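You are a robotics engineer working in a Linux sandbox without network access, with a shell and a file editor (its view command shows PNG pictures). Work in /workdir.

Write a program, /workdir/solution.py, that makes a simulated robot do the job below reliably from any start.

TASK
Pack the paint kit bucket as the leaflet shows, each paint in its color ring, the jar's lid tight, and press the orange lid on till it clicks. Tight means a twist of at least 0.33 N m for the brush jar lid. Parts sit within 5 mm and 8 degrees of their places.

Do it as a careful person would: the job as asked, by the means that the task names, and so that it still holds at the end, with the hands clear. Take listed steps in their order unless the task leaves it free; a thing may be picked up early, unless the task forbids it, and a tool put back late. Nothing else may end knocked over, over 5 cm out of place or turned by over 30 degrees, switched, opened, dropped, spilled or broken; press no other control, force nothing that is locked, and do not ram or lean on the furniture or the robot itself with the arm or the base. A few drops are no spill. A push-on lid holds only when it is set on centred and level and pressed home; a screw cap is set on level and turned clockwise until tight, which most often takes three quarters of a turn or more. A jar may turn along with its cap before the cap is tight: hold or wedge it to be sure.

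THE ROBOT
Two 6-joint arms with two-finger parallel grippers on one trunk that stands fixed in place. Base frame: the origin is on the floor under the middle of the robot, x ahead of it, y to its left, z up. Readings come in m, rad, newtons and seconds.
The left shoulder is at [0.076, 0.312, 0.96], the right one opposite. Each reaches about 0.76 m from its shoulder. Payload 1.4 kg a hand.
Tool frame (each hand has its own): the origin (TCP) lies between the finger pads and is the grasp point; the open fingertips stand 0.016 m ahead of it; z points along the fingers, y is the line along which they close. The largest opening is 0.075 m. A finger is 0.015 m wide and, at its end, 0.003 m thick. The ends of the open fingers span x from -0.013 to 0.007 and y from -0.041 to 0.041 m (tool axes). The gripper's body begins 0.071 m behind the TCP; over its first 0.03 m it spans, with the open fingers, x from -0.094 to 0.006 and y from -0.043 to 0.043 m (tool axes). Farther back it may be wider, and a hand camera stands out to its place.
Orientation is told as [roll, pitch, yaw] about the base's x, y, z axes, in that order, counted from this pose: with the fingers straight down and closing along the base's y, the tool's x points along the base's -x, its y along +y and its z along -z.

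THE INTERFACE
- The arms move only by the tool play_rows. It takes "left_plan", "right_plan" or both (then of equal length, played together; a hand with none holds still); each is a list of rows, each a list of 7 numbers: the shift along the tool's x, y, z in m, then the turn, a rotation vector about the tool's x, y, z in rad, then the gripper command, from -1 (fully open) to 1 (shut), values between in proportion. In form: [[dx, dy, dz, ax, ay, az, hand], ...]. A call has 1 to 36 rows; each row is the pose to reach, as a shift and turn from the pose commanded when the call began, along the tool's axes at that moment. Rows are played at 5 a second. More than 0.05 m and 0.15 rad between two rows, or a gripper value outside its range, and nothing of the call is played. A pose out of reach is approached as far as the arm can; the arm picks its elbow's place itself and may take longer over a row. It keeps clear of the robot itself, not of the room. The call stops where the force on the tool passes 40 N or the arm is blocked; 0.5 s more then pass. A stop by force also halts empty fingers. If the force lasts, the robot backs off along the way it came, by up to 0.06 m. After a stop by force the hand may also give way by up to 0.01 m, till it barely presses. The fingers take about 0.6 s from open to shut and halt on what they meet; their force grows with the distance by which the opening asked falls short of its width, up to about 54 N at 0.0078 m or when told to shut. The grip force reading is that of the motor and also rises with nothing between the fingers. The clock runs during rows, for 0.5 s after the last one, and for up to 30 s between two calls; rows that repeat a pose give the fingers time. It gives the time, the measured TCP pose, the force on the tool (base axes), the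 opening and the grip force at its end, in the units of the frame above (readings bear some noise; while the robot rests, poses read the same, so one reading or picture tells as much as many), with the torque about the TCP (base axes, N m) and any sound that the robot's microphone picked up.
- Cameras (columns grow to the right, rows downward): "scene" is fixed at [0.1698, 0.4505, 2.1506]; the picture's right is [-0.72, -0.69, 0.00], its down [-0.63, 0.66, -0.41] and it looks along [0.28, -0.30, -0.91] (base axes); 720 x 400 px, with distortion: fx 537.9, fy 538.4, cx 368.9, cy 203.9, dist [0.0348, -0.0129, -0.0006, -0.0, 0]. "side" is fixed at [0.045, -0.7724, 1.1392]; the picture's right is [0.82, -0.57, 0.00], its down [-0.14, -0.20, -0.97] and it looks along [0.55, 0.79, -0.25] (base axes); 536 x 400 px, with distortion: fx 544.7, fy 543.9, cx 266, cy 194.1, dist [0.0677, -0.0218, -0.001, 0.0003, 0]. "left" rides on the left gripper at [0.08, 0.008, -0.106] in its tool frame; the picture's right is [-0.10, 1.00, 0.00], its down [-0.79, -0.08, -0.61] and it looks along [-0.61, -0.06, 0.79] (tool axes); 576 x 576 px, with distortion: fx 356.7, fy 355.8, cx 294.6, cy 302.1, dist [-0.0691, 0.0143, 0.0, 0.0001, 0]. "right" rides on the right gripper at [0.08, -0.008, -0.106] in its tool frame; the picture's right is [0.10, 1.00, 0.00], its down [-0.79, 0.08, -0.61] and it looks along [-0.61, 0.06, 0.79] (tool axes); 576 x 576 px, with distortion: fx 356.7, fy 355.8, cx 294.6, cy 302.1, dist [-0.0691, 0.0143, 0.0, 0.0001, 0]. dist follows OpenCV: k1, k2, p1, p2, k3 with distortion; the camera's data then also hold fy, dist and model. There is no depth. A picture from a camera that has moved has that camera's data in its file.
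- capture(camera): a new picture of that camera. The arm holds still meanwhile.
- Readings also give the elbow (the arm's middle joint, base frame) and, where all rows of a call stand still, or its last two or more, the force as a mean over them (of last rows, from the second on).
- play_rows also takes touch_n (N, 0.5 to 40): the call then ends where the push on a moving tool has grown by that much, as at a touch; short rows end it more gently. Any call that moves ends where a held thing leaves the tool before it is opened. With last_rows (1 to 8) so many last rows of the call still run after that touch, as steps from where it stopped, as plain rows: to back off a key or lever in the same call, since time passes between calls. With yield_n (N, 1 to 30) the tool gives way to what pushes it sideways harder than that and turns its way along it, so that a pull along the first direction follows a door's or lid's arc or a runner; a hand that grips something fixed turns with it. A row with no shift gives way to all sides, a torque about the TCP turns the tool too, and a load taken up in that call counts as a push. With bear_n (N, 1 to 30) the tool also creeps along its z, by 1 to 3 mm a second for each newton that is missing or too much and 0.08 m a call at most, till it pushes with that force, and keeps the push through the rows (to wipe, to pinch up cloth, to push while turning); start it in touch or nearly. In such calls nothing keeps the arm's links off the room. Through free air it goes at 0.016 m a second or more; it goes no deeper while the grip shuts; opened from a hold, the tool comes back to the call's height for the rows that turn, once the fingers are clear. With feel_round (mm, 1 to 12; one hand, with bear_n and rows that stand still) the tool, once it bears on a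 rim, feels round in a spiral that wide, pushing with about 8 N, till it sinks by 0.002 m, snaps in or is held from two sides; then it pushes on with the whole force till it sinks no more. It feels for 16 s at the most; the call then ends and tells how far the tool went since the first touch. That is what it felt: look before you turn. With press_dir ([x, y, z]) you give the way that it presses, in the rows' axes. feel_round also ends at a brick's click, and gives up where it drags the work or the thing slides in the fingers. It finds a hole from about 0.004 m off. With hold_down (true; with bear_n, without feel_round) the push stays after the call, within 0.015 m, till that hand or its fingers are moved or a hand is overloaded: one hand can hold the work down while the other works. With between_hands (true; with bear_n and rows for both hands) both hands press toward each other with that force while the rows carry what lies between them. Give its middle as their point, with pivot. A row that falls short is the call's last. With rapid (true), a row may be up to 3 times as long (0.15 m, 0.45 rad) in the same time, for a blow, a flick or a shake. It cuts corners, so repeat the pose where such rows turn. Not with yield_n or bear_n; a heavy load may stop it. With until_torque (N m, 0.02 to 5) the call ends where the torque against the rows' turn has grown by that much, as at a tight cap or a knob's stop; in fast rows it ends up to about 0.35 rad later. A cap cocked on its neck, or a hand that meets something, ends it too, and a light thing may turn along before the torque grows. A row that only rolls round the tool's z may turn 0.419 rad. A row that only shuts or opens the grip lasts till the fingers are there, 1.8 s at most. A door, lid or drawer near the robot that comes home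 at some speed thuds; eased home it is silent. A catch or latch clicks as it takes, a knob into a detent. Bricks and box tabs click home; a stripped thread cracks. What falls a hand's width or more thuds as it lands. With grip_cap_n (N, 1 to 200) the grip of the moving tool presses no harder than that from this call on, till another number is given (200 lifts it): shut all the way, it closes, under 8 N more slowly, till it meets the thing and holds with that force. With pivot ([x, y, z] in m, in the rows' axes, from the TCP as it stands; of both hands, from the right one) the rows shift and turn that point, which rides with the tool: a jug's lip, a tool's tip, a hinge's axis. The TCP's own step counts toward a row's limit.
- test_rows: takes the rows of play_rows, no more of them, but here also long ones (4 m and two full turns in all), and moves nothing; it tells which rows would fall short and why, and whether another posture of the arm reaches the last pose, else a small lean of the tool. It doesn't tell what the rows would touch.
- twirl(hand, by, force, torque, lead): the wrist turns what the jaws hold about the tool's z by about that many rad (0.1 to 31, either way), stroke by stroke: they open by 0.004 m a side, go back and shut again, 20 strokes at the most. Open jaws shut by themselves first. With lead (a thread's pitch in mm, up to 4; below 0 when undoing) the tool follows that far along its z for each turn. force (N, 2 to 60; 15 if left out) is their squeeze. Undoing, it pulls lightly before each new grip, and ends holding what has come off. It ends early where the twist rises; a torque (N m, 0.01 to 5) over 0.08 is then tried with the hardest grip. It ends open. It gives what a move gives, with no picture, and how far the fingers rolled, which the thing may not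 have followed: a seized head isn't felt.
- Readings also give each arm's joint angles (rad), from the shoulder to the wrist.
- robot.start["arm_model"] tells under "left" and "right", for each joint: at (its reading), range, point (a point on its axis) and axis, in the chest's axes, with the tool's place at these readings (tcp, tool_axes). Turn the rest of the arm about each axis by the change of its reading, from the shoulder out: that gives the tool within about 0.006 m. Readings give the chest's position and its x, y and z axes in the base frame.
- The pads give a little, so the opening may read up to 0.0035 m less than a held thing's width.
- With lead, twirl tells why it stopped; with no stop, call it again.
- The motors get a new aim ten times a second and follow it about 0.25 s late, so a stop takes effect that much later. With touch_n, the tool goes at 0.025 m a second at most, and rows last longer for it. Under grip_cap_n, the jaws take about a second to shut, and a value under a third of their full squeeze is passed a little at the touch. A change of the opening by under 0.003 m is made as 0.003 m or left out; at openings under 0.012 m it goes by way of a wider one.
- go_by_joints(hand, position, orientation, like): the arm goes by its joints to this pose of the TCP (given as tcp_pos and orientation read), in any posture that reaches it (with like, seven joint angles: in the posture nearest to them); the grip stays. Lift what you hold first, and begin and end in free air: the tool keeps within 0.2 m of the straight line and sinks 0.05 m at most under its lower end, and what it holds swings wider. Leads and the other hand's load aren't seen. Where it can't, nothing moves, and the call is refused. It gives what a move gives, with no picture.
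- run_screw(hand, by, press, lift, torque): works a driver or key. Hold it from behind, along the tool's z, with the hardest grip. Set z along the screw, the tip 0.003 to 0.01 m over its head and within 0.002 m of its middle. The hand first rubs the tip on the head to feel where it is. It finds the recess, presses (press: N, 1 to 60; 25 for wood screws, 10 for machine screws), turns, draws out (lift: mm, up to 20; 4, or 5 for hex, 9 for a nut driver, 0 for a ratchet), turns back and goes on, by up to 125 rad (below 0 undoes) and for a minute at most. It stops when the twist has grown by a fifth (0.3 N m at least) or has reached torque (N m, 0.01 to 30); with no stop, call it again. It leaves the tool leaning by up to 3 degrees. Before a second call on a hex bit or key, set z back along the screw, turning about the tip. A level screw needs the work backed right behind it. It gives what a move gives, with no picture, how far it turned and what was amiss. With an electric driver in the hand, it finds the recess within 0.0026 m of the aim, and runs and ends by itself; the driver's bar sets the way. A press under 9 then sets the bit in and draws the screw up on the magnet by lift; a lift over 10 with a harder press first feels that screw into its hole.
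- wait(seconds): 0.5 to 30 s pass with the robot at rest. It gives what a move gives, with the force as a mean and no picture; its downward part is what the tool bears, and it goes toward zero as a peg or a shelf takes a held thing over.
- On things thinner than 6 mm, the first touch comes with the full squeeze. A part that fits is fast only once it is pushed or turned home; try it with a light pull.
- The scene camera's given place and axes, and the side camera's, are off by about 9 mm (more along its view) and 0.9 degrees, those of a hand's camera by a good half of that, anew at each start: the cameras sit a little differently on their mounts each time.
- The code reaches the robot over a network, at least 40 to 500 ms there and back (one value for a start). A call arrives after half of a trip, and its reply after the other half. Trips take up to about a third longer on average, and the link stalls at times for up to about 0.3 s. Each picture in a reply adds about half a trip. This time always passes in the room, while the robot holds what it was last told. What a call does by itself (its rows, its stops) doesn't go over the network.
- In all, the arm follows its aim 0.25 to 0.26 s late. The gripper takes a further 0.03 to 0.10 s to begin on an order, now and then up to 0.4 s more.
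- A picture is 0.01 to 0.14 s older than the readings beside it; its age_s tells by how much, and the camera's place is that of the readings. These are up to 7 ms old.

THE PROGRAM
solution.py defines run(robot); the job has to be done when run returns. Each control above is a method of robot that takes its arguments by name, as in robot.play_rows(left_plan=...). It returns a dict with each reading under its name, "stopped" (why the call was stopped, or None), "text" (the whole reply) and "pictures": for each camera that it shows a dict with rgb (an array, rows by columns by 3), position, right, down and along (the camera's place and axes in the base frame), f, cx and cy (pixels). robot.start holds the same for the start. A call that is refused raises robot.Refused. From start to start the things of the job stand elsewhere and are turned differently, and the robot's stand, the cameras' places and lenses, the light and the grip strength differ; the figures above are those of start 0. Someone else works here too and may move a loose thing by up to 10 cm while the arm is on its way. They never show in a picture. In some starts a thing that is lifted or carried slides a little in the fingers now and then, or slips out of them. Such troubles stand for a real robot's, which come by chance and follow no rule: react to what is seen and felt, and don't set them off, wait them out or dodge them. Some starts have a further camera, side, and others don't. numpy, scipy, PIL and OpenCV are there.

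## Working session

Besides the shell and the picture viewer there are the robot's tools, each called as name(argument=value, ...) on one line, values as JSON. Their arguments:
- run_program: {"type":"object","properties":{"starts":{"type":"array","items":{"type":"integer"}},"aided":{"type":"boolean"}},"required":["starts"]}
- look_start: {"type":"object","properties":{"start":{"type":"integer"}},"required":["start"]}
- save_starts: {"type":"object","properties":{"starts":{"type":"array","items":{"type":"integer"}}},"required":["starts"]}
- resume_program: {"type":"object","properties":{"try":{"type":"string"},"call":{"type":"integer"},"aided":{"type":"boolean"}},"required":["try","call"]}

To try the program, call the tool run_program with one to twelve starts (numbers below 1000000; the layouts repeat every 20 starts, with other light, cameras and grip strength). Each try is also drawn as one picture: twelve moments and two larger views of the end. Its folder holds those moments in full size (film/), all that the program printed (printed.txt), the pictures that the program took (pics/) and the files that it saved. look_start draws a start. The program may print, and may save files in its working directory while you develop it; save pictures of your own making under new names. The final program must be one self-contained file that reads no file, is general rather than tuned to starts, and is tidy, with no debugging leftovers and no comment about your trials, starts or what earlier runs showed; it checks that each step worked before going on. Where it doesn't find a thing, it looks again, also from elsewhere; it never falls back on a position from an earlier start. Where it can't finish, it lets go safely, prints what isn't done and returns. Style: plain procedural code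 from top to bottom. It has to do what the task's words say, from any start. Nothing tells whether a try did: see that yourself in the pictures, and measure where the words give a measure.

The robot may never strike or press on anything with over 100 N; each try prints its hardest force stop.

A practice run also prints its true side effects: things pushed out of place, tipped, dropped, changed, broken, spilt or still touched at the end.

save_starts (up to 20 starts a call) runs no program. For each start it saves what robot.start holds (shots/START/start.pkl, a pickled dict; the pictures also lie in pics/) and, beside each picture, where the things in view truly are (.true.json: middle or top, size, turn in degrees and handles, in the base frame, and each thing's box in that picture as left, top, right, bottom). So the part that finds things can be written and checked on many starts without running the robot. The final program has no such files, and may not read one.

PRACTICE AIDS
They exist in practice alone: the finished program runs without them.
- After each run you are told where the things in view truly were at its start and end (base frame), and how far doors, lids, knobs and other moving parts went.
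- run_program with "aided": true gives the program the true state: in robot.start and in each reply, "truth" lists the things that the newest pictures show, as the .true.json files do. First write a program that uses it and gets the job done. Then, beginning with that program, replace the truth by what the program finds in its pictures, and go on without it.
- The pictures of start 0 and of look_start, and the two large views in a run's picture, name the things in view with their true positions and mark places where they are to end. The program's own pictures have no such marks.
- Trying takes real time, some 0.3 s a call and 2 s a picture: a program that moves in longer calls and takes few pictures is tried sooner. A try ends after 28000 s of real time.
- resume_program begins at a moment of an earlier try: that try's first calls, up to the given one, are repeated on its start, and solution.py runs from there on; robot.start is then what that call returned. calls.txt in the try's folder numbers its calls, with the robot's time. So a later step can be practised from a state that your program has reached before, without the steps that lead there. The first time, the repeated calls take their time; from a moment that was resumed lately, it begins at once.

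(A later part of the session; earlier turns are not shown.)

View /workdir/tmp/a.png

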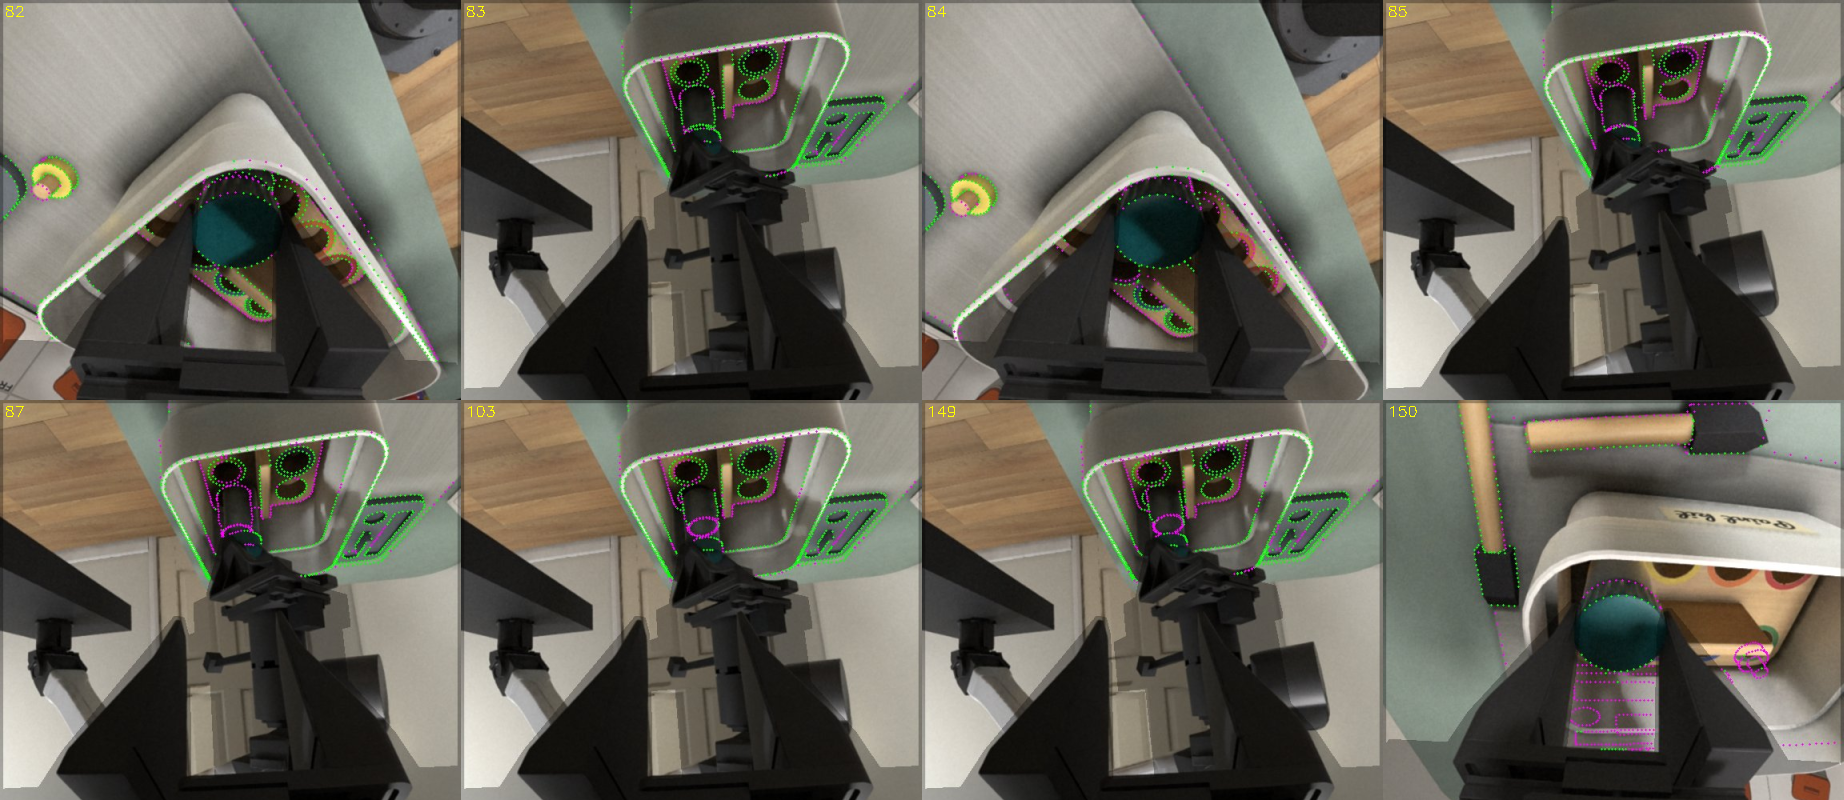

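```bash
cd /workdir; F='^[0-9]+ [a-z 0-9]+ \[[0-9]+\] [LR][0-9]+/-?[0-9]+ (->\([-0-9 ]+\) )?v $'; for s in 45 46 48 49 50 51 52 53 54 55 56; do ./sm 52 $s | grep -v -E "$F" | sed -e 's/NOTE //g' -e 's/INJECT/INJ/g' | cut -c1-330; done
```

```text
#### /workdir/runs/052_start45
plan {'blue': 0.11, 'dauber 1': 0.1} {'orange': 5.628259715736094, 'green': 7.9926238011582855, 'cap': 4.168869659138181, 'tray': 11.932179991629809, 'brush 2': 4.198107132117174} 
1 brush 2 [42] R0/90 INJ slide brush 2 4 ->(417 -326) v 
2 cap [71] R30/74 INJ slide cap 4 ->(591 -422) v 
3 dauber 1 [95] R0/-90 INJ drop dauber 1 {play_rows {} heard: thud} LOST dauber 1 at [ 521.2 -132.5  122. ] hunt dauber 1 R22/-45 ->(420 131) v 
16 cap [238] R22/15 ->(476 -312) v R0/-0 v screw_on regrip regrip tighten v 
19 orange [478] L22/0 INJ slide orange 6 v 
22 blue [565] L22/-5 INJ drop blue {play_rows {} heard: thud} LOST blue at [462.  202.2 128.9] hunt blue L22/-5 v 
23 green [608] L22/-0 INJ slide green 8 v 
24 tray [632] R37/-0 INJ slide tray 12 v 
29 lid [770] draw_near L37/-90 v {play_rows {} heard: snap} END real 2845 

#### /workdir/runs/052_start46
plan {'blue': 0.11, 'brush 2': 0.1} {'jar': 7.006425934631716, 'varnish': 5.075369295991662, 'cap': 3.700661086474849, 'tray': 9.583832662101909, 'dauber 1': 3.9082067727458116} 
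1 brush 2 [43] R8/91 INJ drop brush 2 LOST brush 2 at [442.2   0.1  81.4] hunt brush 2 R0/93 TAKE-FAIL[63] hunt brush 2 R0/93 TAKE-FAIL[69] hunt brush 2 R0/93 TAKE-FAIL[75] hunt brush 2 R0/93 TAKE-FAIL[81] hunt brush 2 R0/93 TAKE-FAIL[87] hunt brush 2 R0/93 TAKE-FAIL[93] hunt brush 2 R0/93 ->(420 -319) SET-FAIL[110] hunt caddy f
2 cap [128] R30/60 INJ slide cap 4 ->(576 -354) v 
3 dauber 1 [152] L30/-45 INJ slide dauber 1 4 ->(416 135) v 
14 caddy [230] R30/91 {play_rows {} stopped in row 8 (right hand): the held thing left the tool; the commanded } SET-FAIL[239] LOST caddy at [ 484.7 -273.4  160.2] hunt caddy found_anew caddy by [ -3.5 -46.1   0. ] R30/86 {play_rows {} stopped in row 9 (right hand): the held thing left the tool; the commanded } SET-FAIL[252] LOS
15 jar [279] L37/-17 INJ slide jar 7 SET-FAIL[294] hunt brush 2 found_anew brush 2 by [-22.3 -81.1   0. ] v 
16 cap [324] R0/-120 v screw_on regrip regrip tighten v 
17 varnish [464] L37/-15 INJ slide varnish 5 v 
22 blue [601] L22/4 INJ drop blue {play_rows {} heard: thud} LOST blue at [457.8 204.  128.5] hunt blue found_anew blue by [-3.6 -7.5 13.9] L45/-53 ->(420 294) v L22/0 v 
24 tray [703] R45/1 INJ slide tray 10 v 
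25 brush 1 [742] R30/-18 TAKE-FAIL[750] hunt brush 1 found_anew brush 1 by [ -7.9 -24.8   1. ] R28/-21 TAKE-FAIL[756] hunt brush 1 R28/-21 TAKE-FAIL[772] R30/-21 TAKE-FAIL[774] R20/-20 TAKE-FAIL[787] R20/-20 ->(461 -295) v R30/-1 v 
26 brush 2 [835] R8/-17 xxxxv 
29 lid [959] draw_near L30/-90 v {play_rows {} heard: snap} END real 2996 

#### /workdir/runs/052_start48
plan {'purple': 0.11, 'cap': 0.1} {'jar': 6.85422565000481, 'red': 8.30025578745267, 'lid': 10.437773498363764, 'tray': 11.304995417027211, 'dauber 1': 3.830794275761663} 
2 cap [71] R30/73 INJ drop cap {play_rows {} heard: thud} LOST cap at [455.7 138.8 115.2] hunt cap R30/74 ->(582 -420) v 
3 dauber 1 [117] R8/-48 INJ slide dauber 1 4 ->(408 -385) v 
15 jar [225] L45/-13 INJ slide jar 7 v 
16 cap [250] R10/-120 v screw_on regrip regrip tighten v 
20 red [495] L15/-0 INJ slide red 8 xv 
21 purple [537] L30/-0 INJ drop purple {play_rows {} heard: thud} LOST purple at [456.7 333.3 134.7] hunt purple L30/0 v 
24 tray [646] R37/-1 INJ slide tray 11 v 
29 lid [805] draw_near L37/-90 INJ slide lid 10 v {play_rows {} heard: snap} END real 2738 

#### /workdir/runs/052_start49
plan {'green': 0.11, 'lid': 0.1} {'varnish': 8.367625598941666, 'purple': 7.085708378769985, 'bucket': 7.206234007544038, 'cap': 3.929935345206033, 'brush 1': 4.950281175321369} 
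0 brush 1 [11] R8/90 INJ slide brush 1 5 ->(456 -424) v 
2 cap [65] R30/68 INJ slide cap 4 ->(587 -411) v 
13 bucket [136] L37/0 INJ slide bucket 7 ->(455 -30) v 
16 cap [223] R10/105 v screw_on regrip regrip tighten v 
17 varnish [363] L37/-8 INJ slide varnish 8 v 
21 purple [469] L22/4 INJ slide purple 7 xv 
23 green [550] L10/76 INJ drop green {play_rows {} heard: thud} LOST green at [521.4 273.7 125.3] hunt green found_anew green by [-8.1  0.5 13.9] L17/12 TAKE-FAIL[568] hunt green L17/12 TAKE-FAIL[574] hunt green L17/12 TAKE-FAIL[580] hunt green L17/12 TAKE-FAIL[586] hunt green L17/12 TAKE-FAIL[592] hunt green L17/12 TAKE-FAIL[59
RuntimeError: the green could not be brought to its place
#### /workdir/runs/052_start50
plan {'red': 0.11, 'tray': 0.1} {'jar': 9.884381737824837, 'purple': 9.468263235997405, 'brush 2': 3.951068540258202, 'dauber 1': 4.267482172362325, 'brush 1': 4.793157383928268} 
0 brush 1 [10] R21/91 INJ slide brush 1 5 ->(453 -435) v 
1 brush 2 [32] R0/89 INJ slide brush 2 4 ->(416 -328) v 
3 dauber 1 [79] R8/-3 INJ slide dauber 1 4 ->(418 -233) v 
15 jar [179] L37/20 INJ slide jar 10 v 
16 cap [216] R10/105 xv screw_on regrip regrip tighten v 
20 red [458] L15/-1 INJ drop red {play_rows {} heard: thud} LOST red at [464.8 263.6 126.7] hunt red L15/-1 v 
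21 purple [503] L30/0 INJ slide purple 9 v 
24 tray [578] R37/-1 INJ drop tray LOST tray at [ 680.8 -291.9  105.6] hunt tray R37/-1 v 
29 lid [760] draw_near L30/-90 xv {play_rows {} heard: snap} END real 2583 

#### /workdir/runs/052_start51
plan {'jar': 0.11, 'brush 2': 0.1} {'yellow': 6.022450780616403, 'purple': 8.268553606856228, 'tray': 9.822689967989152, 'caddy': 10.24623708711005, 'bucket': 7.937757600573491} 
1 brush 2 [42] R0/90 INJ drop brush 2 LOST brush 2 at [433.7  -2.1 107. ] hunt brush 2 R0/89 ->(402 -322) v 
13 bucket [152] L37/0 INJ slide bucket 8 ->(455 -30) v 
14 caddy [176] R30/90 INJ slide caddy 10 v 
15 jar [206] L37/21 INJ drop jar {play_rows {} heard: thud} LOST jar at [517.8 201.9 129.6] hunt jar L37/22 v 
16 cap [251] R10/-120 v screw_on regrip regrip tighten xxv 
18 yellow [442] L22/-6 INJ slide yellow 6 v 
21 purple [538] L30/2 INJ slide purple 8 v 
24 tray [636] R37/-0 INJ slide tray 10 slid tray by [ 0.   0.  -3.8] v 
25 brush 1 [673] R30/0 TAKE-FAIL[679] hunt brush 1 found_anew brush 1 by [79.2 11.  -0. ] R30/-0 v 
26 brush 2 [709] R0/90 SET-FAIL[721] hunt bucket v 
29 lid [795] draw_near L37/-90 v {play_rows {} heard: snap} END real 2670 

#### /workdir/runs/052_start52
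plan {'yellow': 0.11, 'tray': 0.1} {'orange': 6.281403576677533, 'red': 7.1674836049661375, 'brush 1': 3.387401311792145, 'dauber 1': 4.961411831495724, 'caddy': 7.217608537907359} 
0 brush 1 [11] R21/96 INJ slide brush 1 3 ->(460 -431) v 
3 dauber 1 [91] L30/-43 INJ slide dauber 1 5 ->(419 141) v 
14 caddy [177] R30/90 INJ slide caddy 7 v 
16 cap [231] R22/-0 ->(475 -337) v R0/-0 v screw_on regrip regrip tighten v 
18 yellow [438] L22/-5 INJ drop yellow {play_rows {} heard: thud} LOST yellow at [460.1 399.  130.1] hunt yellow L22/-4 v 
19 orange [480] L22/-6 INJ slide orange 6 v 
20 red [509] L0/-5 INJ slide red 7 v 
24 tray [623] R45/0 INJ drop tray LOST tray at [ 687.9 -289.   114.8] hunt tray R37/1 xxxxSET-FAIL[758] hunt bucket found_anew bucket by [ 0.2 -0.5 -0.9] ->(539 -287) v hunt tray hunt bucket found_anew bucket by [ 0.3  0.5 -0.1] R22/90 v 
29 lid [924] draw_near L37/-89 v {play_rows {} heard: snap} END real 3035 

#### /workdir/runs/052_start53
plan {'yellow': 0.11, 'lid': 0.1} {'green': 5.228793828502948, 'blue': 5.653192402818452, 'bucket': 6.472603132310155, 'caddy': 7.386098426838393, 'tray': 11.388368850679564} 
1 brush 2 [41] R0/90 ->(411 -319) SET-FAIL[56] hunt caddy found_anew caddy by [-23.5  18.4   0.1] ->(471 -391) v 
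13 bucket [143] L37/0 INJ slide bucket 6 ->(455 -30) v 
14 caddy [170] R30/91 INJ slide caddy 7 v 
16 cap [226] R10/105 {play_rows {} right hand out of reach, approached as far as the arm can: row 3 (row 3: th} v screw_on regrip regrip tighten v 
18 yellow [392] L22/-4 INJ drop yellow {play_rows {} heard: thud} LOST yellow at [451.5 401.5 129.4] hunt yellow L22/-4 v 
20 red [463] L15/6 xv 
22 blue [525] L22/-1 INJ slide blue 6 v 
23 green [550] L22/-4 INJ slide green 5 v 
24 tray [582] R37/0 INJ slide tray 11 v 
28 dauber 2 [704] R10/105 TAKE-FAIL[712] hunt dauber 2 R10/105 v 
29 lid [742] draw_near L30/-89 INJ drop lid {play_rows {} heard: thud} LOST lid at [480.2 289.6 118.2] hunt lid L30/-90 v {play_rows {} heard: snap} END real 2493 

#### /workdir/runs/052_start54
plan {'purple': 0.11, 'brush 2': 0.1} {'yellow': 5.352761502837214, 'green': 6.452638171898748, 'bucket': 10.799527548837052, 'cap': 3.024192059858909, 'caddy': 8.966812958793199} 
1 brush 2 [33] R21/91 INJ drop brush 2 {play_rows {} heard: thud} LOST brush 2 at [505.7   4.6 129. ] hunt brush 2 R21/92 ->(411 -318) v 
2 cap [92] R30/74 INJ slide cap 3 ->(585 -413) v 
13 bucket [160] L37/-0 INJ slide bucket 11 ->(455 -30) slid bucket by [ 2.1 -0.  -7. ] v 
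14 caddy [195] R30/90 INJ slide caddy 9 v 
16 cap [266] R10/-120 xv screw_on regrip regrip tighten xv 
18 yellow [493] L22/0 INJ slide yellow 5 v 
21 purple [578] L30/6 INJ drop purple {play_rows {} heard: thud} LOST purple at [452.6 338.1 130.1] hunt purple L30/6 v 
23 green [660] L22/1 INJ slide green 6 v 
24 tray [695] R37/0 xv 
29 lid [900] draw_near L37/-89 v {play_rows {} stopped in row 4 (left hand): the arm was blocked; the commanded pose is no} {play_rows {} stopped in row 8 (left hand): the arm was blocked; the commanded pose is no} v {play_rows {} heard: snap} END real 3362 

#### /workdir/runs/052_start55
plan {'purple': 0.11, 'lid': 0.1} {'yellow': 6.400827820300247, 'orange': 7.225256297993195, 'brush 2': 3.7842424849422756, 'dauber 1': 3.8309465590245484, 'cap': 3.6739559460578475} 
0 brush 1 [10] R8/90 ->(456 -431) {play_rows {} stopped in row 11 (right hand): the held thing left the tool; the commanded} SET-FAIL[23] LOST brush 1 at [ 459.3 -429.8   44.4] hunt brush 1 R8/-1 ->(461 -430) v 
1 brush 2 [45] R21/92 INJ slide brush 2 4 ->(417 -323) {play_rows {} stopped in row 5 (right hand): the held thing left the tool; the commanded } SET-FAIL[59] LOST brush 2 at [505.1  -7.8 102.9] hunt brush 2 R21/86 ->(416 -323) v 
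2 cap [95] R30/76 INJ slide cap 4 ->(421 -203) {play_rows {} stopped in row 6 (right hand): the held thing left the tool; the commanded } SET-FAIL[112] LOST cap at [ 420.1 -201.9   29.3] hunt cap R8/0 ->(423 -203) v 
3 dauber 1 [139] R22/-47 INJ slide dauber 1 4 ->(415 132) v 
16 cap [268] R0/-45 xv screw_on regrip regrip tighten xv 
18 yellow [477] L22/-3 INJ slide yellow 6 v 
19 orange [509] L22/2 INJ slide orange 7 v 
21 purple [564] L30/-3 INJ drop purple {play_rows {} heard: thud} LOST purple at [456.3 332.8 130.4] hunt purple L30/-3 v 
25 brush 1 [703] R30/-0 {play_rows {} stopped in row 9 (right hand): the held thing left the tool; the commanded } SET-FAIL[720] LOST brush 1 at [ 461.4 -432.   178.7] hunt brush 1 R30/6 v 
29 lid [825] draw_near L30/-89 INJ drop lid {play_rows {} heard: thud} LOST lid at [482.  287.5 117.5] hunt lid L30/-89 v {play_rows {} heard: snap} END real 2808 

#### /workdir/runs/052_start56
plan {'orange': 0.11, 'caddy': 0.1} {'varnish': 9.928334725425808, 'blue': 9.71128881186162, 'tray': 11.101322424111284, 'dauber 1': 4.315726790342976, 'brush 2': 4.969830151280039} 
1 brush 2 [33] R21/90 TAKE-FAIL[37] hunt brush 2 found_anew brush 2 by [-64.2  -4.5   0.1] R0/79 ->(400 -328) v 
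3 dauber 1 [89] R30/-44 INJ slide dauber 1 4 ->(461 124) v 
14 caddy [168] R30/89 INJ drop caddy {play_rows {} heard: thud} LOST caddy at [ 494.7 -287.4  117.4] hunt caddy R30/89 v 
16 cap [249] R10/-121 v screw_on regrip regrip tighten v 
17 varnish [394] L37/14 INJ slide varnish 10 v 
19 orange [448] L22/-3 INJ drop orange {play_rows {} heard: thud} LOST orange at [525.8 391.5 129.2] hunt orange L22/-2 v 
22 blue [544] L22/3 INJ slide blue 10 v 
24 tray [602] R37/-1 INJ slide tray 11 xv 
29 lid [774] draw_near L37/-90 v {play_rows {} heard: snap} END real 2725 
```

```bash
cd /workdir; awk '/== STEP 1 /,/== STEP 2 /' runs/052_start46/dbg/log.txt | cut -c1-170 | head -50; awk '/== STEP 25 /,/== STEP 27 /' runs/052_start46/dbg/log.txt | cut -c1-170
```

```text
[43] == STEP 1 clea brush 2 real 466
[43] take brush 2 at [451.3  -2.2   0. ] right merit 5.3 lean 8 bearing 91
[47]   look 13 r all 0.73 low: | brush 2 0.68/103 err [ 6.8  6.9 -5.8] tilt 0.0/0
[51]   look 14 r all 0.75 low: | brush 2 0.70/97 err [ 6.8  6.9 -6. ] tilt 0.0/0
[53]   shut 14.6
[53] take -> True
[54] NOTE INJECT drop brush 2
[56]   shut 0.0
[56] NOTE LOST brush 2 at [442.2   0.1  81.4]
[56] hunt brush 2
[59]   look 15 l all 0.72 low:caddy0.1/134 | brush 2 0.57/89 err [  7.7   5.6 -10.2] tilt 0.0/90
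[60]   look 16 l all 0.73 low:caddy0.1/134 | brush 2 0.54/89 err [  7.5   5.6 -10.3] tilt 0.0/90
[60] hunt -> None
[60] take brush 2 at [427.9 -12.9  -0.1] right merit 5.4 lean 0 bearing 93
[63]   look 17 r all 0.48 low:brush 20.3/103 | brush 2 0.35/103 err [  7.4   5.6 -10.4] tilt 0.0/90
[63] take -> False
[63] hunt brush 2
[66]   look 18 r all 0.70 low:caddy0.1/210 | brush 2 0.78/96 err [ 7.8  5.1 -9.7] tilt 0.0/90
[67]   look 19 r all 0.71 low:caddy0.1/210 | brush 2 0.83/96 err [ 7.9  5.3 -9.6] tilt 0.0/90
[67] hunt -> None
[67] take brush 2 at [428.  -12.5   0.1] right merit 5.4 lean 0 bearing 93
[69]   look 20 r all 0.54 low:brush 20.4/96 | brush 2 0.35/96 err [ 7.7  5.5 -9.8] tilt 0.0/90
[69] take -> False
[69] hunt brush 2
[72]   look 21 r all 0.72 low:caddy0.1/193 | brush 2 0.74/96 err [ 7.7  4.9 -9.8] tilt 0.0/90
[73]   look 22 r all 0.72 low:caddy0.1/193 | brush 2 0.76/96 err [ 7.7  4.9 -9.8] tilt 0.0/90
[73] hunt -> None
[73] take brush 2 at [427.6 -12.8   0.3] right merit 5.4 lean 0 bearing 93
[75]   look 23 r all 0.56 low:brush 20.4/103 | brush 2 0.38/103 err [ 7.5  5.1 -9.9] tilt 0.0/90
[75] take -> False
[75] hunt brush 2
[78]   look 24 r all 0.73 low:caddy0.1/180 | brush 2 0.78/96 err [ 7.7  4.9 -9.9] tilt 0.0/90
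[79]   look 25 r all 0.74 low:caddy0.1/182 | brush 2 0.78/96 err [ 7.7  4.9 -9.9] tilt 0.0/90
[79] hunt -> None
[79] take brush 2 at [427.5 -12.7   0.4] right merit 5.4 lean 0 bearing 93
[81]   look 26 r all 0.55 low:brush 20.4/103 | brush 2 0.36/103 err [  7.6   5.  -10. ] tilt 0.0/90
[81] take -> False
[81] hunt brush 2
[84]   look 27 r all 0.72 low:caddy0.1/193 | brush 2 0.74/95 err [  7.7   4.9 -10. ] tilt 0.0/90
[85]   look 28 r all 0.72 low:caddy0.1/193 | brush 2 0.74/95 err [  7.7   4.9 -10. ] tilt 0.0/90
[85] hunt -> None
[85] take brush 2 at [427.4 -12.6   0.5] right merit 5.4 lean 0 bearing 93
[87]   look 29 r all 0.58 low:brush 20.3/103 | brush 2 0.35/103 err [  7.6   5.  -10. ] tilt 0.0/90
[87] take -> False
[87] hunt brush 2
[90]   look 30 r all 0.73 low:caddy0.1/191 | brush 2 0.79/94 err [  7.7   4.8 -10. ] tilt 0.0/90
[91]   look 31 r all 0.73 low:caddy0.1/191 | brush 2 0.79/94 err [  7.7   4.8 -10. ] tilt 0.0/90
[91] hunt -> None
[91] take brush 2 at [427.4 -12.7   0.5] right merit 5.4 lean 0 bearing 93
[93]   look 32 r all 0.62 low:brush 20.4/96 | brush 2 0.40/96 err [  7.6   4.9 -10.1] tilt 0.0/90
[742] == STEP 25 pack brush 1 real 2454
[742] take brush 1 at [ 452.6 -454.1   -0.7] right merit 3.7 lean 30 bearing -18
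[746]   look 192 r all 0.65 low: | brush 1 0.56/30 err [16.   2.1 -7.8] tilt 0.1/93
[749]   look 193 r all 0.63 low: | brush 1 0.33/3 err [16.   2.  -7.9] tilt 0.1/93
[750] take -> False
[750] hunt brush 1
[753]   look 194 r all 0.75 low: | brush 1 0.51/8 err [16.   1.9 -7.9] tilt 0.1/93
[753] locate -> ['brush 1']
[753] NOTE found_anew brush 1 by [ -7.9 -24.8   1. ]
[754]   look 195 r all 0.79 low: | brush 1 0.86/66 err [9.9 4.4 1.1] tilt 0.0/180
[754] hunt -> None
[754] take brush 1 at [ 444.5 -480.9   -0. ] right merit 4.2 lean 28 bearing -21
[756]   look 196 r all 0.66 low:brush 10.0/23 | brush 1 0.04/23 err [10.   4.7  1.1] tilt 0.0/180
[756] take -> False
[756] hunt brush 1
[759]   look 197 r all 0.79 low: | brush 1 0.88/71 err [10.1  4.7  1.1] tilt 0.0/180
[760]   look 198 r all 0.79 low: | brush 1 0.88/71 err [10.1  4.6  1.1] tilt 0.0/180
[760] hunt -> None
[760] take brush 1 at [ 444.7 -480.7   -0.1] right merit 4.1 lean 28 bearing -21
[762]   look 199 r all 0.74 low: | brush 1 0.75/41 err [12.1 -0.2  1.1] tilt 0.0/180
[767]   look 200 r all 0.78 low: | brush 1 0.66/65 err [5.  1.1 0.7] tilt 0.0/180
[770]   shut 0.0
[772] take -> False
[772] take brush 1 at [ 439.7 -484.    -0.5] right merit 3.4 lean 30 bearing -21
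[774]   look 201 r all 0.68 low: | brush 1 0.76/54 err [5.3 3.8 0.2] tilt 0.0/180
[774] take -> False
[774] take brush 1 at [ 440.9 -478.2   -0.8] right merit 3.3 lean 20 bearing -20
[776]   look 202 r all 0.70 low: | brush 1 0.61/39 err [5.4 3.5 0. ] tilt 0.0/180
[780]   look 203 r all 0.74 low: | brush 1 0.70/57 err [ 5.6  3.2 -0.3] tilt 0.0/180
[782]   look 204 r all 0.76 low: | brush 1 0.70/58 err [ 5.8  3.  -0.5] tilt 0.0/180
[783]   look 205 r all 0.77 low: | brush 1 0.68/57 err [ 5.9  2.8 -0.6] tilt 0.0/180
[785]   shut 0.0
[787] take -> False
[787] take brush 1 at [ 441.5 -479.1   -1.4] right merit 3.7 lean 20 bearing -20
[789]   look 206 r all 0.70 low: | brush 1 0.66/42 err [13.  -0.5 -0.8] tilt 0.0/180
[793]   look 207 r all 0.69 low: | brush 1 0.55/62 err [13.1 -0.4 -1. ] tilt 0.0/180
[796]   look 208 r all 0.72 low: | brush 1 0.58/69 err [13.2 -0.5 -1.3] tilt 0.1/180
[798]   shut 13.9
[798] take -> True
[798] set brush 1 w 13.9 on None [ 461.5 -295.9    0. ]
[802]   look 209 r all 0.82 low: | brush 1 0.85/44 err [14.2  2.4 -4.8] tilt 2.0/180
[806]   look 210 r all 0.73 low: | brush 1 0.62/44 err [14.3  2.9 -6.3] tilt 1.3/176
[809]   lower True from [0.2 0.7 2.7] to [2.  2.5 1.8] q2 1.47 drop 0 Fz 0.1->8.6
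[813]   look 211 r all 0.82 low: | brush 1 0.79/74 err [14.2  2.5 -7.9] tilt 0.0/180
[813] set_down -> True
[813] take brush 1 at [ 463.9 -293.3    0. ] right merit 4.0 lean 30 bearing -1
[815]   look 212 r all 0.73 low: | brush 1 0.71/90 err [14.3  2.3 -7.9] tilt 0.0/180
[818]   look 213 r all 0.75 low: | brush 1 0.67/90 err [14.3  2.3 -7.8] tilt 0.0/180
[821]   look 214 r all 0.74 low: | brush 1 0.66/90 err [14.4  2.3 -7.9] tilt 0.0/180
[823]   shut 14.4
[823] take -> True
[823] set brush 1 w 14.4 on tray [500.  -29.  102.2]
[826]   look 215 r all 0.85 low: | brush 1 0.82/40 err [1.  0.7 0.3] rel tilt 1.8/178
[829]   look 216 r all 0.82 low: | brush 1 0.88/40 err [-0.1  1.  -0.4] rel tilt 1.2/178
[831]   look 217 r all 0.82 low: | brush 1 0.94/32 err [ 0.1 -0.1 -0.4] rel tilt 0.7/179
[831]   lower True from [0.2 0.7 0.9] to [-1.  -0.6  1.9] q2 0.97 drop 2 Fz 0.7->0.6
[835]   look 218 r all 0.82 low: | brush 1 0.87/86 err [-0.2  2.4 -0.9] rel tilt 0.8/180
[835] set_down -> True
[835] == STEP 26 pack brush 2 real 2646
[835] take brush 2 at [ 453.1 -451.7    1.3] right merit 4.4 lean 8 bearing -17
[839]   look 219 r all 0.72 low: | brush 2 0.63/65 err [14.7  0.6 -6.1] tilt 0.0/87
[842]   look 220 r all 0.65 low: | brush 2 0.57/64 err [14.6  0.8 -6.1] tilt 0.0/87
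[844]   shut 14.6
[844] take -> True
[844] set brush 2 w 14.6 on tray [409.  -27.5 101.9]
[847]   look 221 r all 0.89 low: | brush 2 0.64/44 err [ 0.2 -0.   1.7] rel tilt 4.3/90
[851]   look 222 r all 0.86 low: | brush 2 0.87/45 err [-0.2 -0.2  1. ] rel tilt 1.1/89
[853]   lower False from [-0.4  0.8 -2.3] to [-1.   0.6  5.2] q2 1.25 drop 3 Fz 0.9->4.1
[856]   look 223 r all 0.88 low: | brush 2 0.86/44 err [ 0.2 -0.7  1.6] rel tilt 1.1/90
[860]   look 224 r all 0.88 low: | brush 2 0.87/45 err [-0.4 -0.5  1. ] rel tilt 1.2/89
[862]   look 225 r all 0.87 low: | brush 2 0.87/45 err [-0.1  0.1  1.1] rel tilt 1.2/89
[864]   lower False from [ 0.4 -0.1 -0.2] to [ 0.  -0.4  5.3] q2 1.24 drop 3 Fz 1.1->4.2
[867]   look 226 r all 0.88 low: | brush 2 0.84/44 err [-0.1 -0.6  1.1] rel tilt 0.9/90
[870]   look 227 r all 0.88 low: | brush 2 0.84/45 err [-0.4  0.   1.5] rel tilt 0.8/89
[872]   lower False from [-2.1  0.8  0.1] to [-2.7  0.2  5.4] q2 1.24 drop 3 Fz 1.4->4.7
[875]   look 228 r all 0.88 low: | brush 2 0.84/44 err [-0.2 -0.2  1.2] rel tilt 1.5/91
[879]   look 229 r all 0.89 low: | brush 2 0.87/45 err [-0.7  0.2  1.2] rel tilt 0.8/89
[881]   lower False from [-0.3  3.  -0.1] to [-0.4  3.3  7. ] q2 1.23 drop 3 Fz 1.2->7.1
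[884]   look 230 r all 0.88 low: | brush 2 0.78/45 err [-0.4 -0.6  0.9] rel tilt 1.8/91
[887]   look 231 r all 0.90 low: | brush 2 0.87/45 err [-0.3 -0.5  0.6] rel tilt 1.5/89
[890]   look 232 r all 0.84 low: | brush 2 0.76/45 err [-0.2  0.7  0.4] rel tilt 1.0/90
[890]   lower True from [ 1.5  0.5 -1.8] to [0.8 0.6 5. ] q2 1.20 drop 3 Fz 1.6->5.0
[894]   look 233 r all 0.86 low: | brush 2 0.60/86 err [-0.7  2.  -4.2] rel tilt 0.3/90
[894] set_down -> True
[894] == STEP 27 pack dauber 1 real 2776
```

```bash
cd /workdir; python m.py 52 s=start46 17 18 192 193 196 200 225 233 c=4 k=.8
```

```text
(no output)
```

View /workdir/tmp/a.png

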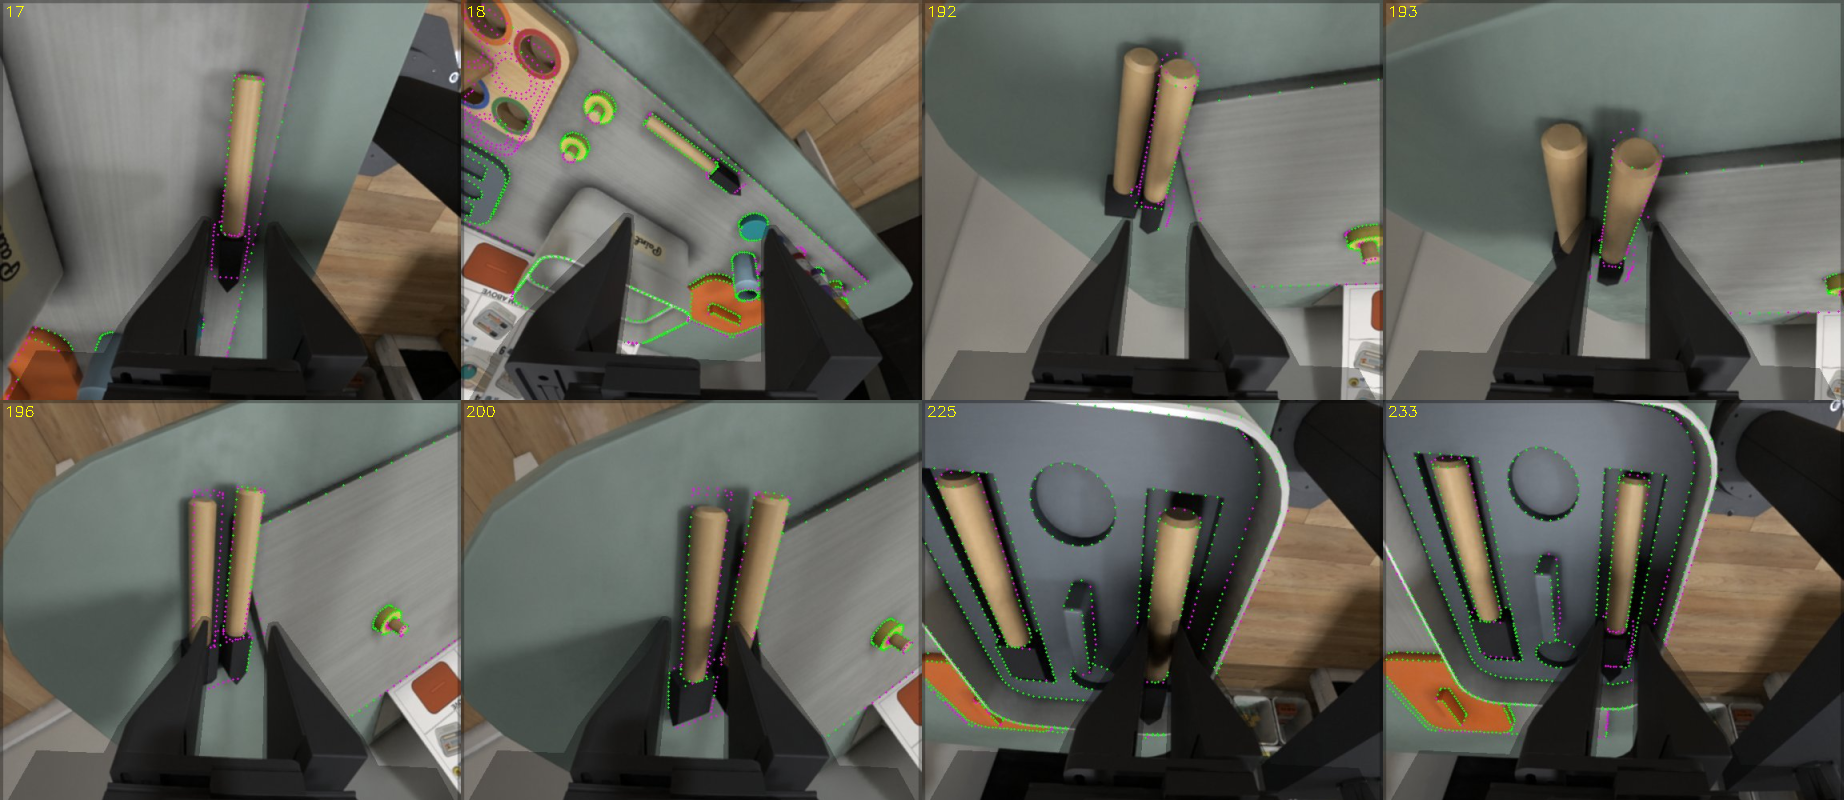

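```bash
cd /workdir; awk '/== STEP 23 /,0' runs/052_start49/dbg/log.txt | cut -c1-150 | head -22;  awk '/== STEP 29 /,0' runs/052_start54/dbg/log.txt | cut -c1-190 | head -60
```

```text
[550] == STEP 23 pack green real 1980
[550] take green at [522.1 261.4  -0.2] left merit 4.9 lean 10 bearing 76
[554]   look 140 l all 0.75 low: | green 0.84/73 err [-1.7  9.9 -1.5] tilt 0.1/0
[557]   look 141 l all 0.77 low: | green 0.86/90 err [-1.8 10.  -1.5] tilt 0.1/0
[559]   shut 24.7
[559] take -> True
[560] NOTE INJECT drop green
[561]   ! play_rows {} heard: thud
[562]   shut 0.0
[562] NOTE LOST green at [521.4 273.7 125.3]
[562] hunt green
[565]   look 142 l all 0.66 low:green0.0/93 | green 0.04/93 err [-31.7   1.2  17.7] tilt 0.0/79
[565] locate -> ['green']
[565] NOTE found_anew green by [-8.1  0.5 13.9]
[566]   look 143 l all 0.80 low: | green 0.70/119 err [ 1.2  9.4 -9.6] tilt 90.0/79
[566] hunt -> None
[566] take green at [514.1 274.2  13.9] left merit 5.6 lean 17 bearing 12
[568]   look 144 l all 0.52 low:green0.3/94 | green 0.34/94 err [ 1.2  9.4 -9.6] tilt 90.0/79
[568] take -> False
[568] hunt green
[571]   look 145 l all 0.81 low: | green 0.70/119 err [ 1.3  9.4 -9.6] tilt 90.0/79
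[572]   look 146 l all 0.81 low: | green 0.71/117 err [ 1.4  9.5 -9.6] tilt 90.0/79
[900] == STEP 29 pack lid real 2939
[903]   look 229 l all 0.85 low:
[911]   look 230 l all 0.83 low:
[911] draw_near -> None
[911] take lid at [492.3 273.9  -0.4] left merit 5.1 lean 37 bearing -89
[915]   look 231 l all 0.87 low: | lid 0.92/121 err [ 4.9  8.3 -7.4] tilt 0.1/0
[918]   look 232 l all 0.78 low: | lid 0.79/107 err [ 4.9  8.3 -7.4] tilt 0.1/0
[922]   look 233 l all 0.75 low: | lid 0.75/105 err [ 4.9  8.2 -7.4] tilt 0.1/0
[924]   shut 13.2
[924] take -> True
[929]   look 234 l all 0.84 low: | lid 0.84/84 err [ 1.8 -2.8 -1.9] rel tilt 0.6/1
[930]   look 235 r all 0.65 low: | lid 0.56/210 err [ 1.8  2.  -1.6] rel tilt 0.9/1
[935]   look 236 l all 0.92 low: | lid 0.91/92 err [ 1.8 -1.  -1. ] rel tilt 0.2/0
[936]   look 237 r all 0.64 low: | lid 0.64/238 err [ 1.8  0.4 -2.2] rel tilt 0.1/0
[939]   look 238 l all 0.90 low: | lid 0.90/92 err [ 1.7 -0.3 -2.5] rel tilt 0.6/1
[940]   look 239 r all 0.62 low: | lid 0.65/238 err [ 2.5  2.4 -2.8] rel tilt 0.4/1
[944]   look 240 l all 0.92 low: | lid 0.90/92 err [ 2.4  2.  -3. ] rel tilt 0.4/0
[945]   look 241 r all 0.74 low: | lid 0.73/237 err [ 2.6  2.5 -2.4] rel tilt 0.1/0
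[947]   look 242 l all 0.91 low: | lid 0.90/92 err [ 2.5  1.6 -2. ] rel tilt 0.5/1
[948]   look 243 r all 0.67 low: | lid 0.67/238 err [ 2.6  1.9 -2.2] rel tilt 0.5/1
[953]   look 244 l all 0.91 low: | lid 0.89/90 err [ 2.7  1.2 -4.2] rel tilt 2.6/3
[955]   lower True from [ 0.6 -0.3  0.7] to [ 3.5 -3.4  3.2] q2 1.02 drop 0 Fz -0.1->8.6
[960]   ! play_rows {} stopped in row 4 (left hand): the arm was blocked; the commanded pose is now the measured one
[961]   ! play_rows {} stopped in row 8 (left hand): the arm was blocked; the commanded pose is now the measured one
[962] press_home -> False
[968]   look 245 l all 0.85 low: | lid 0.85/79 err [ 3.1  0.4 -1.4] rel tilt 1.7/2
[969]   look 246 r all 0.63 low: | lid 0.54/206 err [ 2.1  2.7 -1.9] rel tilt 2.0/2
[972]   look 247 l all 0.93 low: | lid 0.93/91 err [ 2.   1.2 -2.4] rel tilt 0.9/1
[973]   look 248 r all 0.61 low: | lid 0.64/236 err [ 2.2  2.3 -2.2] rel tilt 0.7/1
[977]   look 249 l all 0.90 low: | lid 0.90/90 err [ 1.6  1.8 -2.1] rel tilt 0.2/0
[978]   look 250 r all 0.72 low: | lid 0.74/234 err [ 1.9  2.7 -2.5] rel tilt 0.0/0
[982]   look 251 l all 0.93 low: | lid 0.93/90 err [ 2.2  1.9 -3.9] rel tilt 0.3/0
[983]   look 252 r all 0.72 low: | lid 0.73/234 err [ 2.5  2.8 -3.5] rel tilt 0.3/0
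[987]   look 253 l all 0.91 low: | lid 0.91/90 err [ 1.9  2.5 -2.4] rel tilt 0.4/0
[988]   look 254 r all 0.71 low: | lid 0.73/237 err [ 1.8  2.9 -2.9] rel tilt 0.4/0
[992]   look 255 l all 0.93 low: | lid 0.93/91 err [ 1.   1.7 -3.2] rel tilt 0.3/0
[993]   look 256 r all 0.69 low: | lid 0.70/237 err [ 0.9  3.8 -3.1] rel tilt 0.2/0
[997]   look 257 l all 0.92 low: | lid 0.92/90 err [ 0.5  3.2 -2.3] rel tilt 0.3/1
[998]   look 258 r all 0.73 low: | lid 0.74/230 err [ 0.7  3.8 -2.6] rel tilt 0.3/1
[1002]   look 259 l all 0.92 low: | lid 0.92/91 err [ 1.1  3.2 -3.6] rel tilt 0.4/0
[1003]   look 260 r all 0.71 low: | lid 0.71/235 err [ 1.2  3.5 -2.5] rel tilt 0.3/0
[1007]   look 261 l all 0.92 low: | lid 0.92/92 err [ 1.4  3.6 -3. ] rel tilt 0.4/0
[1008]   look 262 r all 0.75 low: | lid 0.77/234 err [ 0.8  3.7 -3. ] rel tilt 0.4/0
[1012]   look 263 l all 0.90 low: | lid 0.90/92 err [ 0.7  3.1 -2.8] rel tilt 0.8/1
[1013]   look 264 r all 0.72 low: | lid 0.71/234 err [ 0.7  3.5 -3.2] rel tilt 0.9/1
[1017]   look 265 l all 0.91 low: | lid 0.91/91 err [ 1.4  3.3 -2.8] rel tilt 0.0/0
[1018]   look 266 r all 0.73 low: | lid 0.74/235 err [ 1.5  3.3 -2.9] rel tilt 0.1/0
[1022]   look 267 l all 0.92 low: | lid 0.92/91 err [ 1.   3.4 -2.5] rel tilt 0.8/0
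[1023]   look 268 r all 0.70 low: | lid 0.72/234 err [ 1.6  3.7 -2.6] rel tilt 0.8/0
[1027]   look 269 l all 0.90 low: | lid 0.90/91 err [ 1.9  3.3 -2.8] rel tilt 0.2/0
[1028]   look 270 r all 0.70 low: | lid 0.71/235 err [ 1.7  4.1 -2.8] rel tilt 0.4/0
[1032]   look 271 l all 0.93 low: | lid 0.93/91 err [ 1.   3.5 -3. ] rel tilt 0.5/0
[1033]   look 272 r all 0.76 low: | lid 0.77/234 err [ 1.2  3.4 -3.1] rel tilt 0.5/0
[1037]   look 273 l all 0.91 low: | lid 0.91/92 err [ 1.8  2.6 -2.6] rel tilt 0.3/1
[1038]   look 274 r all 0.78 low: | lid 0.79/233 err [ 1.6  2.6 -2.7] rel tilt 0.3/1
[1040]   look 275 l all 0.92 low: | lid 0.92/91 err [ 0.9  2.7 -3.4] rel tilt 0.8/0
[1040]   lower True from [ 0.1  2.2 -4.7] to [-0.4  1.1  0.1] q2 1.15 drop 0 Fz 0.6->4.4
[1043]   ! play_rows {} heard: snap
[1044] press_home -> True
[1048]   look 276 l all 0.92 low: | lid 0.90/113 err [ 2.1  0.8 -1.8] rel tilt 0.3/0
```

```bash
cd /workdir; awk '/== STEP 24 /,/== STEP 25 /' runs/052_start52/dbg/log.txt | cut -c1-130 | grep -v -E "look.* l all" | head -70; awk '/== STEP 24 /,/== STEP 25 /' runs/052_start54/dbg/log.txt | cut -c1-130 | grep -v -E "look.* l all" | head -50
```

```text
[623] == STEP 24 pack tray real 2082
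[623] take tray at [ 690.1 -295.6   -0. ] right merit 4.8 lean 45 bearing 0
[627]   look 150 r all 0.92 low: | tray 0.92/281 err [13.2  2.2 -3.3] tilt 0.0/0
[632]   look 151 r all 0.90 low: | tray 0.90/303 err [13.1  2.4 -3.3] tilt 0.0/0
[636]   look 152 r all 0.89 low: | tray 0.90/297 err [13.1  2.5 -3.3] tilt 0.0/0
[640]   look 153 r all 0.89 low: | tray 0.90/294 err [13.1  2.6 -3.4] tilt 0.0/0
[643]   shut 55.4
[643] take -> True
[644] NOTE INJECT drop tray
[646]   shut 0.0
[646] NOTE LOST tray at [ 687.9 -289.   114.8]
[646] hunt tray
[649]   look 154 r all 0.96 low: | tray 0.99/348 err [13.   3.4 -3.2] tilt 0.0/0
[650]   look 155 r all 0.97 low: | tray 0.99/348 err [13.   3.5 -3.2] tilt 0.0/0
[650] hunt -> None
[650] take tray at [ 679.8 -294.4   -0. ] right merit 5.2 lean 37 bearing 1
[652]   look 156 r all 0.92 low: | tray 0.92/332 err [13.   3.5 -3.2] tilt 0.0/0
[655]   look 157 r all 0.89 low: | tray 0.90/296 err [13.   3.5 -3.2] tilt 0.0/0
[659]   look 158 r all 0.88 low: | tray 0.88/294 err [12.1  3.5 -3.2] tilt 0.0/0
[663]   look 159 r all 0.88 low: | tray 0.89/296 err [12.1  3.4 -3.2] tilt 0.0/0
[665]   shut 55.4
[665] take -> True
[665] set tray w 55.4 on bucket [456.8 -34.8  98.8]
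[670]   look 160 r all 0.65 low:varnish0.4/78 | tray 0.85/274 err [11.7  1.6 -1.8] tilt 0.6/1
[674]   look 162 r all 0.67 low:caddy0.1/23 | tray 0.81/279 err [11.3  2.1 -2.2] tilt 0.8/1
[679]   look 164 r all 0.64 low:bucket0.3/61,caddy0.2/44 | tray 0.82/281 err [10.8  1.7 -2.7] tilt 0.8/1
[682]   lower False from [ 0.6 -0.2  0.5] to [ 3.6  0.8 35. ] q2 1.51 drop 0 Fz 0.1->4.1
[685]   look 166 r all 0.71 low:bucket0.3/56 | tray 0.83/279 err [10.6  2.4 -3.8] tilt 1.0/1
[690]   look 168 r all 0.65 low:caddy0.2/33 | tray 0.83/278 err [11.2  1.1 -6.8] tilt 0.8/1
[695]   look 170 r all 0.63 low:bucket0.1/59,caddy0.1/35 | tray 0.83/280 err [11.7  1.  -5.6] tilt 0.8/1
[700]   look 172 r all 0.61 low:bucket0.1/60,caddy0.1/36 | tray 0.83/277 err [11.6  1.9 -2.7] tilt 0.4/0
[706]   lower False from [-0.   0.5  0.4] to [ 3.5  4.8 35.2] q2 1.48 drop 0 Fz -0.8->4.2
[709]   look 174 r all 0.58 low:bucket0.0/59,caddy0.1/22 | tray 0.80/280 err [11.3  2.1 -2. ] tilt 0.7/1
[714]   look 176 r all 0.59 low:bucket0.0/61,caddy0.1/33 | tray 0.85/282 err [11.6  2.2 -2.5] tilt 0.2/0
[719]   look 178 r all 0.61 low:bucket0.1/64,caddy0.1/39 | tray 0.84/280 err [11.9  1.9 -3.1] tilt 0.4/0
[724]   look 180 r all 0.60 low:bucket0.0/60,caddy0.1/33 | tray 0.84/278 err [11.7  1.5 -2.9] tilt 0.8/1
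[730]   lower False from [ 0.9 -0.   2.7] to [ 4.7  5.4 38.2] q2 1.47 drop 0 Fz 0.6->6.1
[733]   look 182 r all 0.72 low:bucket0.4/56 | tray 0.80/290 err [12.4  2.4 -5.7] tilt 0.3/1
[738]   look 184 r all 0.69 low:caddy0.3/28 | tray 0.84/291 err [12.   3.8 -5.8] tilt 0.8/1
[741]   look 186 r all 0.66 low:bucket0.3/59,caddy0.1/19 | tray 0.85/292 err [ 9.7  3.3 -3.5] tilt 1.3/1
[746]   look 188 r all 0.72 low:bucket0.3/55 | tray 0.79/290 err [11.1  2.  -3.4] tilt 0.2/0
[752]   lower False from [ 0.1  1.7 -1.9] to [ 2.   3.3 35.2] q2 1.52 drop 0 Fz 0.0->3.9
[755]   look 190 r all 0.64 low:bucket0.0/60 | tray 0.78/293 err [11.9  2.5 -2.5] tilt 2.3/2
[758] set_down -> False
[758] hunt bucket
[764] locate -> ['bucket']
[764] NOTE found_anew bucket by [ 0.2 -0.5 -0.9]
[765] hunt -> None
[766] set tray w 55.4 on None [ 539.2 -287.1    0. ]
[769]   look 194 r all 0.82 low: | tray 0.82/295 err [13.8  2.6 -2.4] tilt 0.3/0
[772]   look 195 r all 0.86 low: | tray 0.86/300 err [12.9  3.  -3.6] tilt 0.5/0
[773]   lower True from [-1.1 -0.  -5.8] to [-0.4 -0.1 -0.5] q2 1.91 drop 0 Fz 0.8->4.4
[777]   look 196 r all 0.91 low: | tray 0.92/342 err [13.9  3.1 -2.8] tilt 0.0/0
[777] set_down -> True
[778] hunt tray
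[781]   look 197 r all 0.78 low:varnish0.1/20 | tray 0.93/416 err [13.3  2.6 -2.8] tilt 0.0/0
[782]   look 198 r all 0.78 low:purple0.4/37,varnish0.1/20 | tray 0.93/416 err [13.3  2.5 -2.8] tilt 0.0/0
[782] hunt -> None
[782] hunt bucket
[784]   look 199 r all 0.64 low:yellow0.3/46 | tray 0.97/195 err [13.4  2.4 -2.9] tilt 0.0/0
[784] locate -> ['bucket']
[784] NOTE found_anew bucket by [ 0.3  0.5 -0.1]
[785]   look 200 r all 0.64 low: | tray 0.97/194 err [13.4  2.5 -2.9] tilt 0.0/0
[785] hunt -> None
[785] take tray at [ 538.9 -287.3    0. ] right merit 5.5 lean 22 bearing 90
[788]   look 201 r all 0.90 low: | tray 0.90/304 err [13.4  2.4 -2.9] tilt 0.0/0
[791]   look 202 r all 0.88 low: | tray 0.89/277 err [13.4  2.4 -2.9] tilt 0.0/0
[793]   shut 9.5
[793] take -> True
[793] set tray w 9.5 on bucket [460.  -42.5  98.5]
[695] == STEP 24 pack tray real 2451
[695] take tray at [ 681.  -290.5   -0.1] right merit 5.2 lean 37 bearing 0
[699]   look 172 r all 0.89 low: | tray 0.91/297 err [ 5.8  7.2 -6.9] tilt 0.1/0
[702]   look 173 r all 0.90 low: | tray 0.91/266 err [ 5.8  7.3 -7. ] tilt 0.1/0
[704]   look 174 r all 0.90 low: | tray 0.91/268 err [ 5.8  7.4 -6.9] tilt 0.1/0
[706]   shut 55.6
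[706] take -> True
[706] set tray w 55.6 on bucket [470.  -33.8  98.9]
[711]   look 175 r all 0.69 low:varnish0.2/37 | tray 0.80/272 err [ 4.1  5.7 -4.4] tilt 0.4/0
[716]   look 177 r all 0.69 low:bucket0.4/50 | tray 0.79/275 err [ 4.1  6.4 -4.2] tilt 0.5/1
[721]   look 179 r all 0.70 low:bucket0.3/28,red0.3/17 | tray 0.81/274 err [ 4.8  5.9 -4.4] tilt 0.5/0
[726]   look 181 r all 0.74 low: | tray 0.82/275 err [ 5.   6.  -4.4] tilt 0.7/1
[731]   look 183 r all 0.72 low: | tray 0.80/277 err [ 4.2  5.6 -5.1] tilt 0.6/1
[737]   lower False from [ 0.4  0.8 -0.3] to [ 3.9  2.4 35.3] q2 1.47 drop 0 Fz 0.3->3.8
[740]   look 185 r all 0.60 low:bucket0.1/48 | tray 0.73/274 err [ 4.1  5.5 -4.3] tilt 1.2/1
[745]   look 187 r all 0.63 low:bucket0.1/22,orange0.2/18,red0.1/19 | tray 0.78/275 err [ 6.4  5.5 -4.8] tilt 0.3/0
[750]   look 189 r all 0.67 low:bucket0.0/33 | tray 0.83/275 err [ 5.3  5.1 -4.4] tilt 0.2/0
[755]   look 191 r all 0.73 low: | tray 0.81/276 err [ 4.8  4.2 -4.6] tilt 0.3/0
[762]   look 193 r all 0.82 low: | tray 0.82/231 err [ 4.4  5.5 -4.9] tilt 2.3/2
[763]   lower True from [ 0.8 -0.3  0.3] to [2.4 2.4 1.9] q2 1.49 drop 0 Fz 0.5->4.8
[767]   look 194 r all 0.78 low: | tray 0.74/313 err [ 3.3  3.3 -4.3] tilt 0.2/0
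[767] set_down -> True
[767] == STEP 25 pack brush 1 real 2655
```

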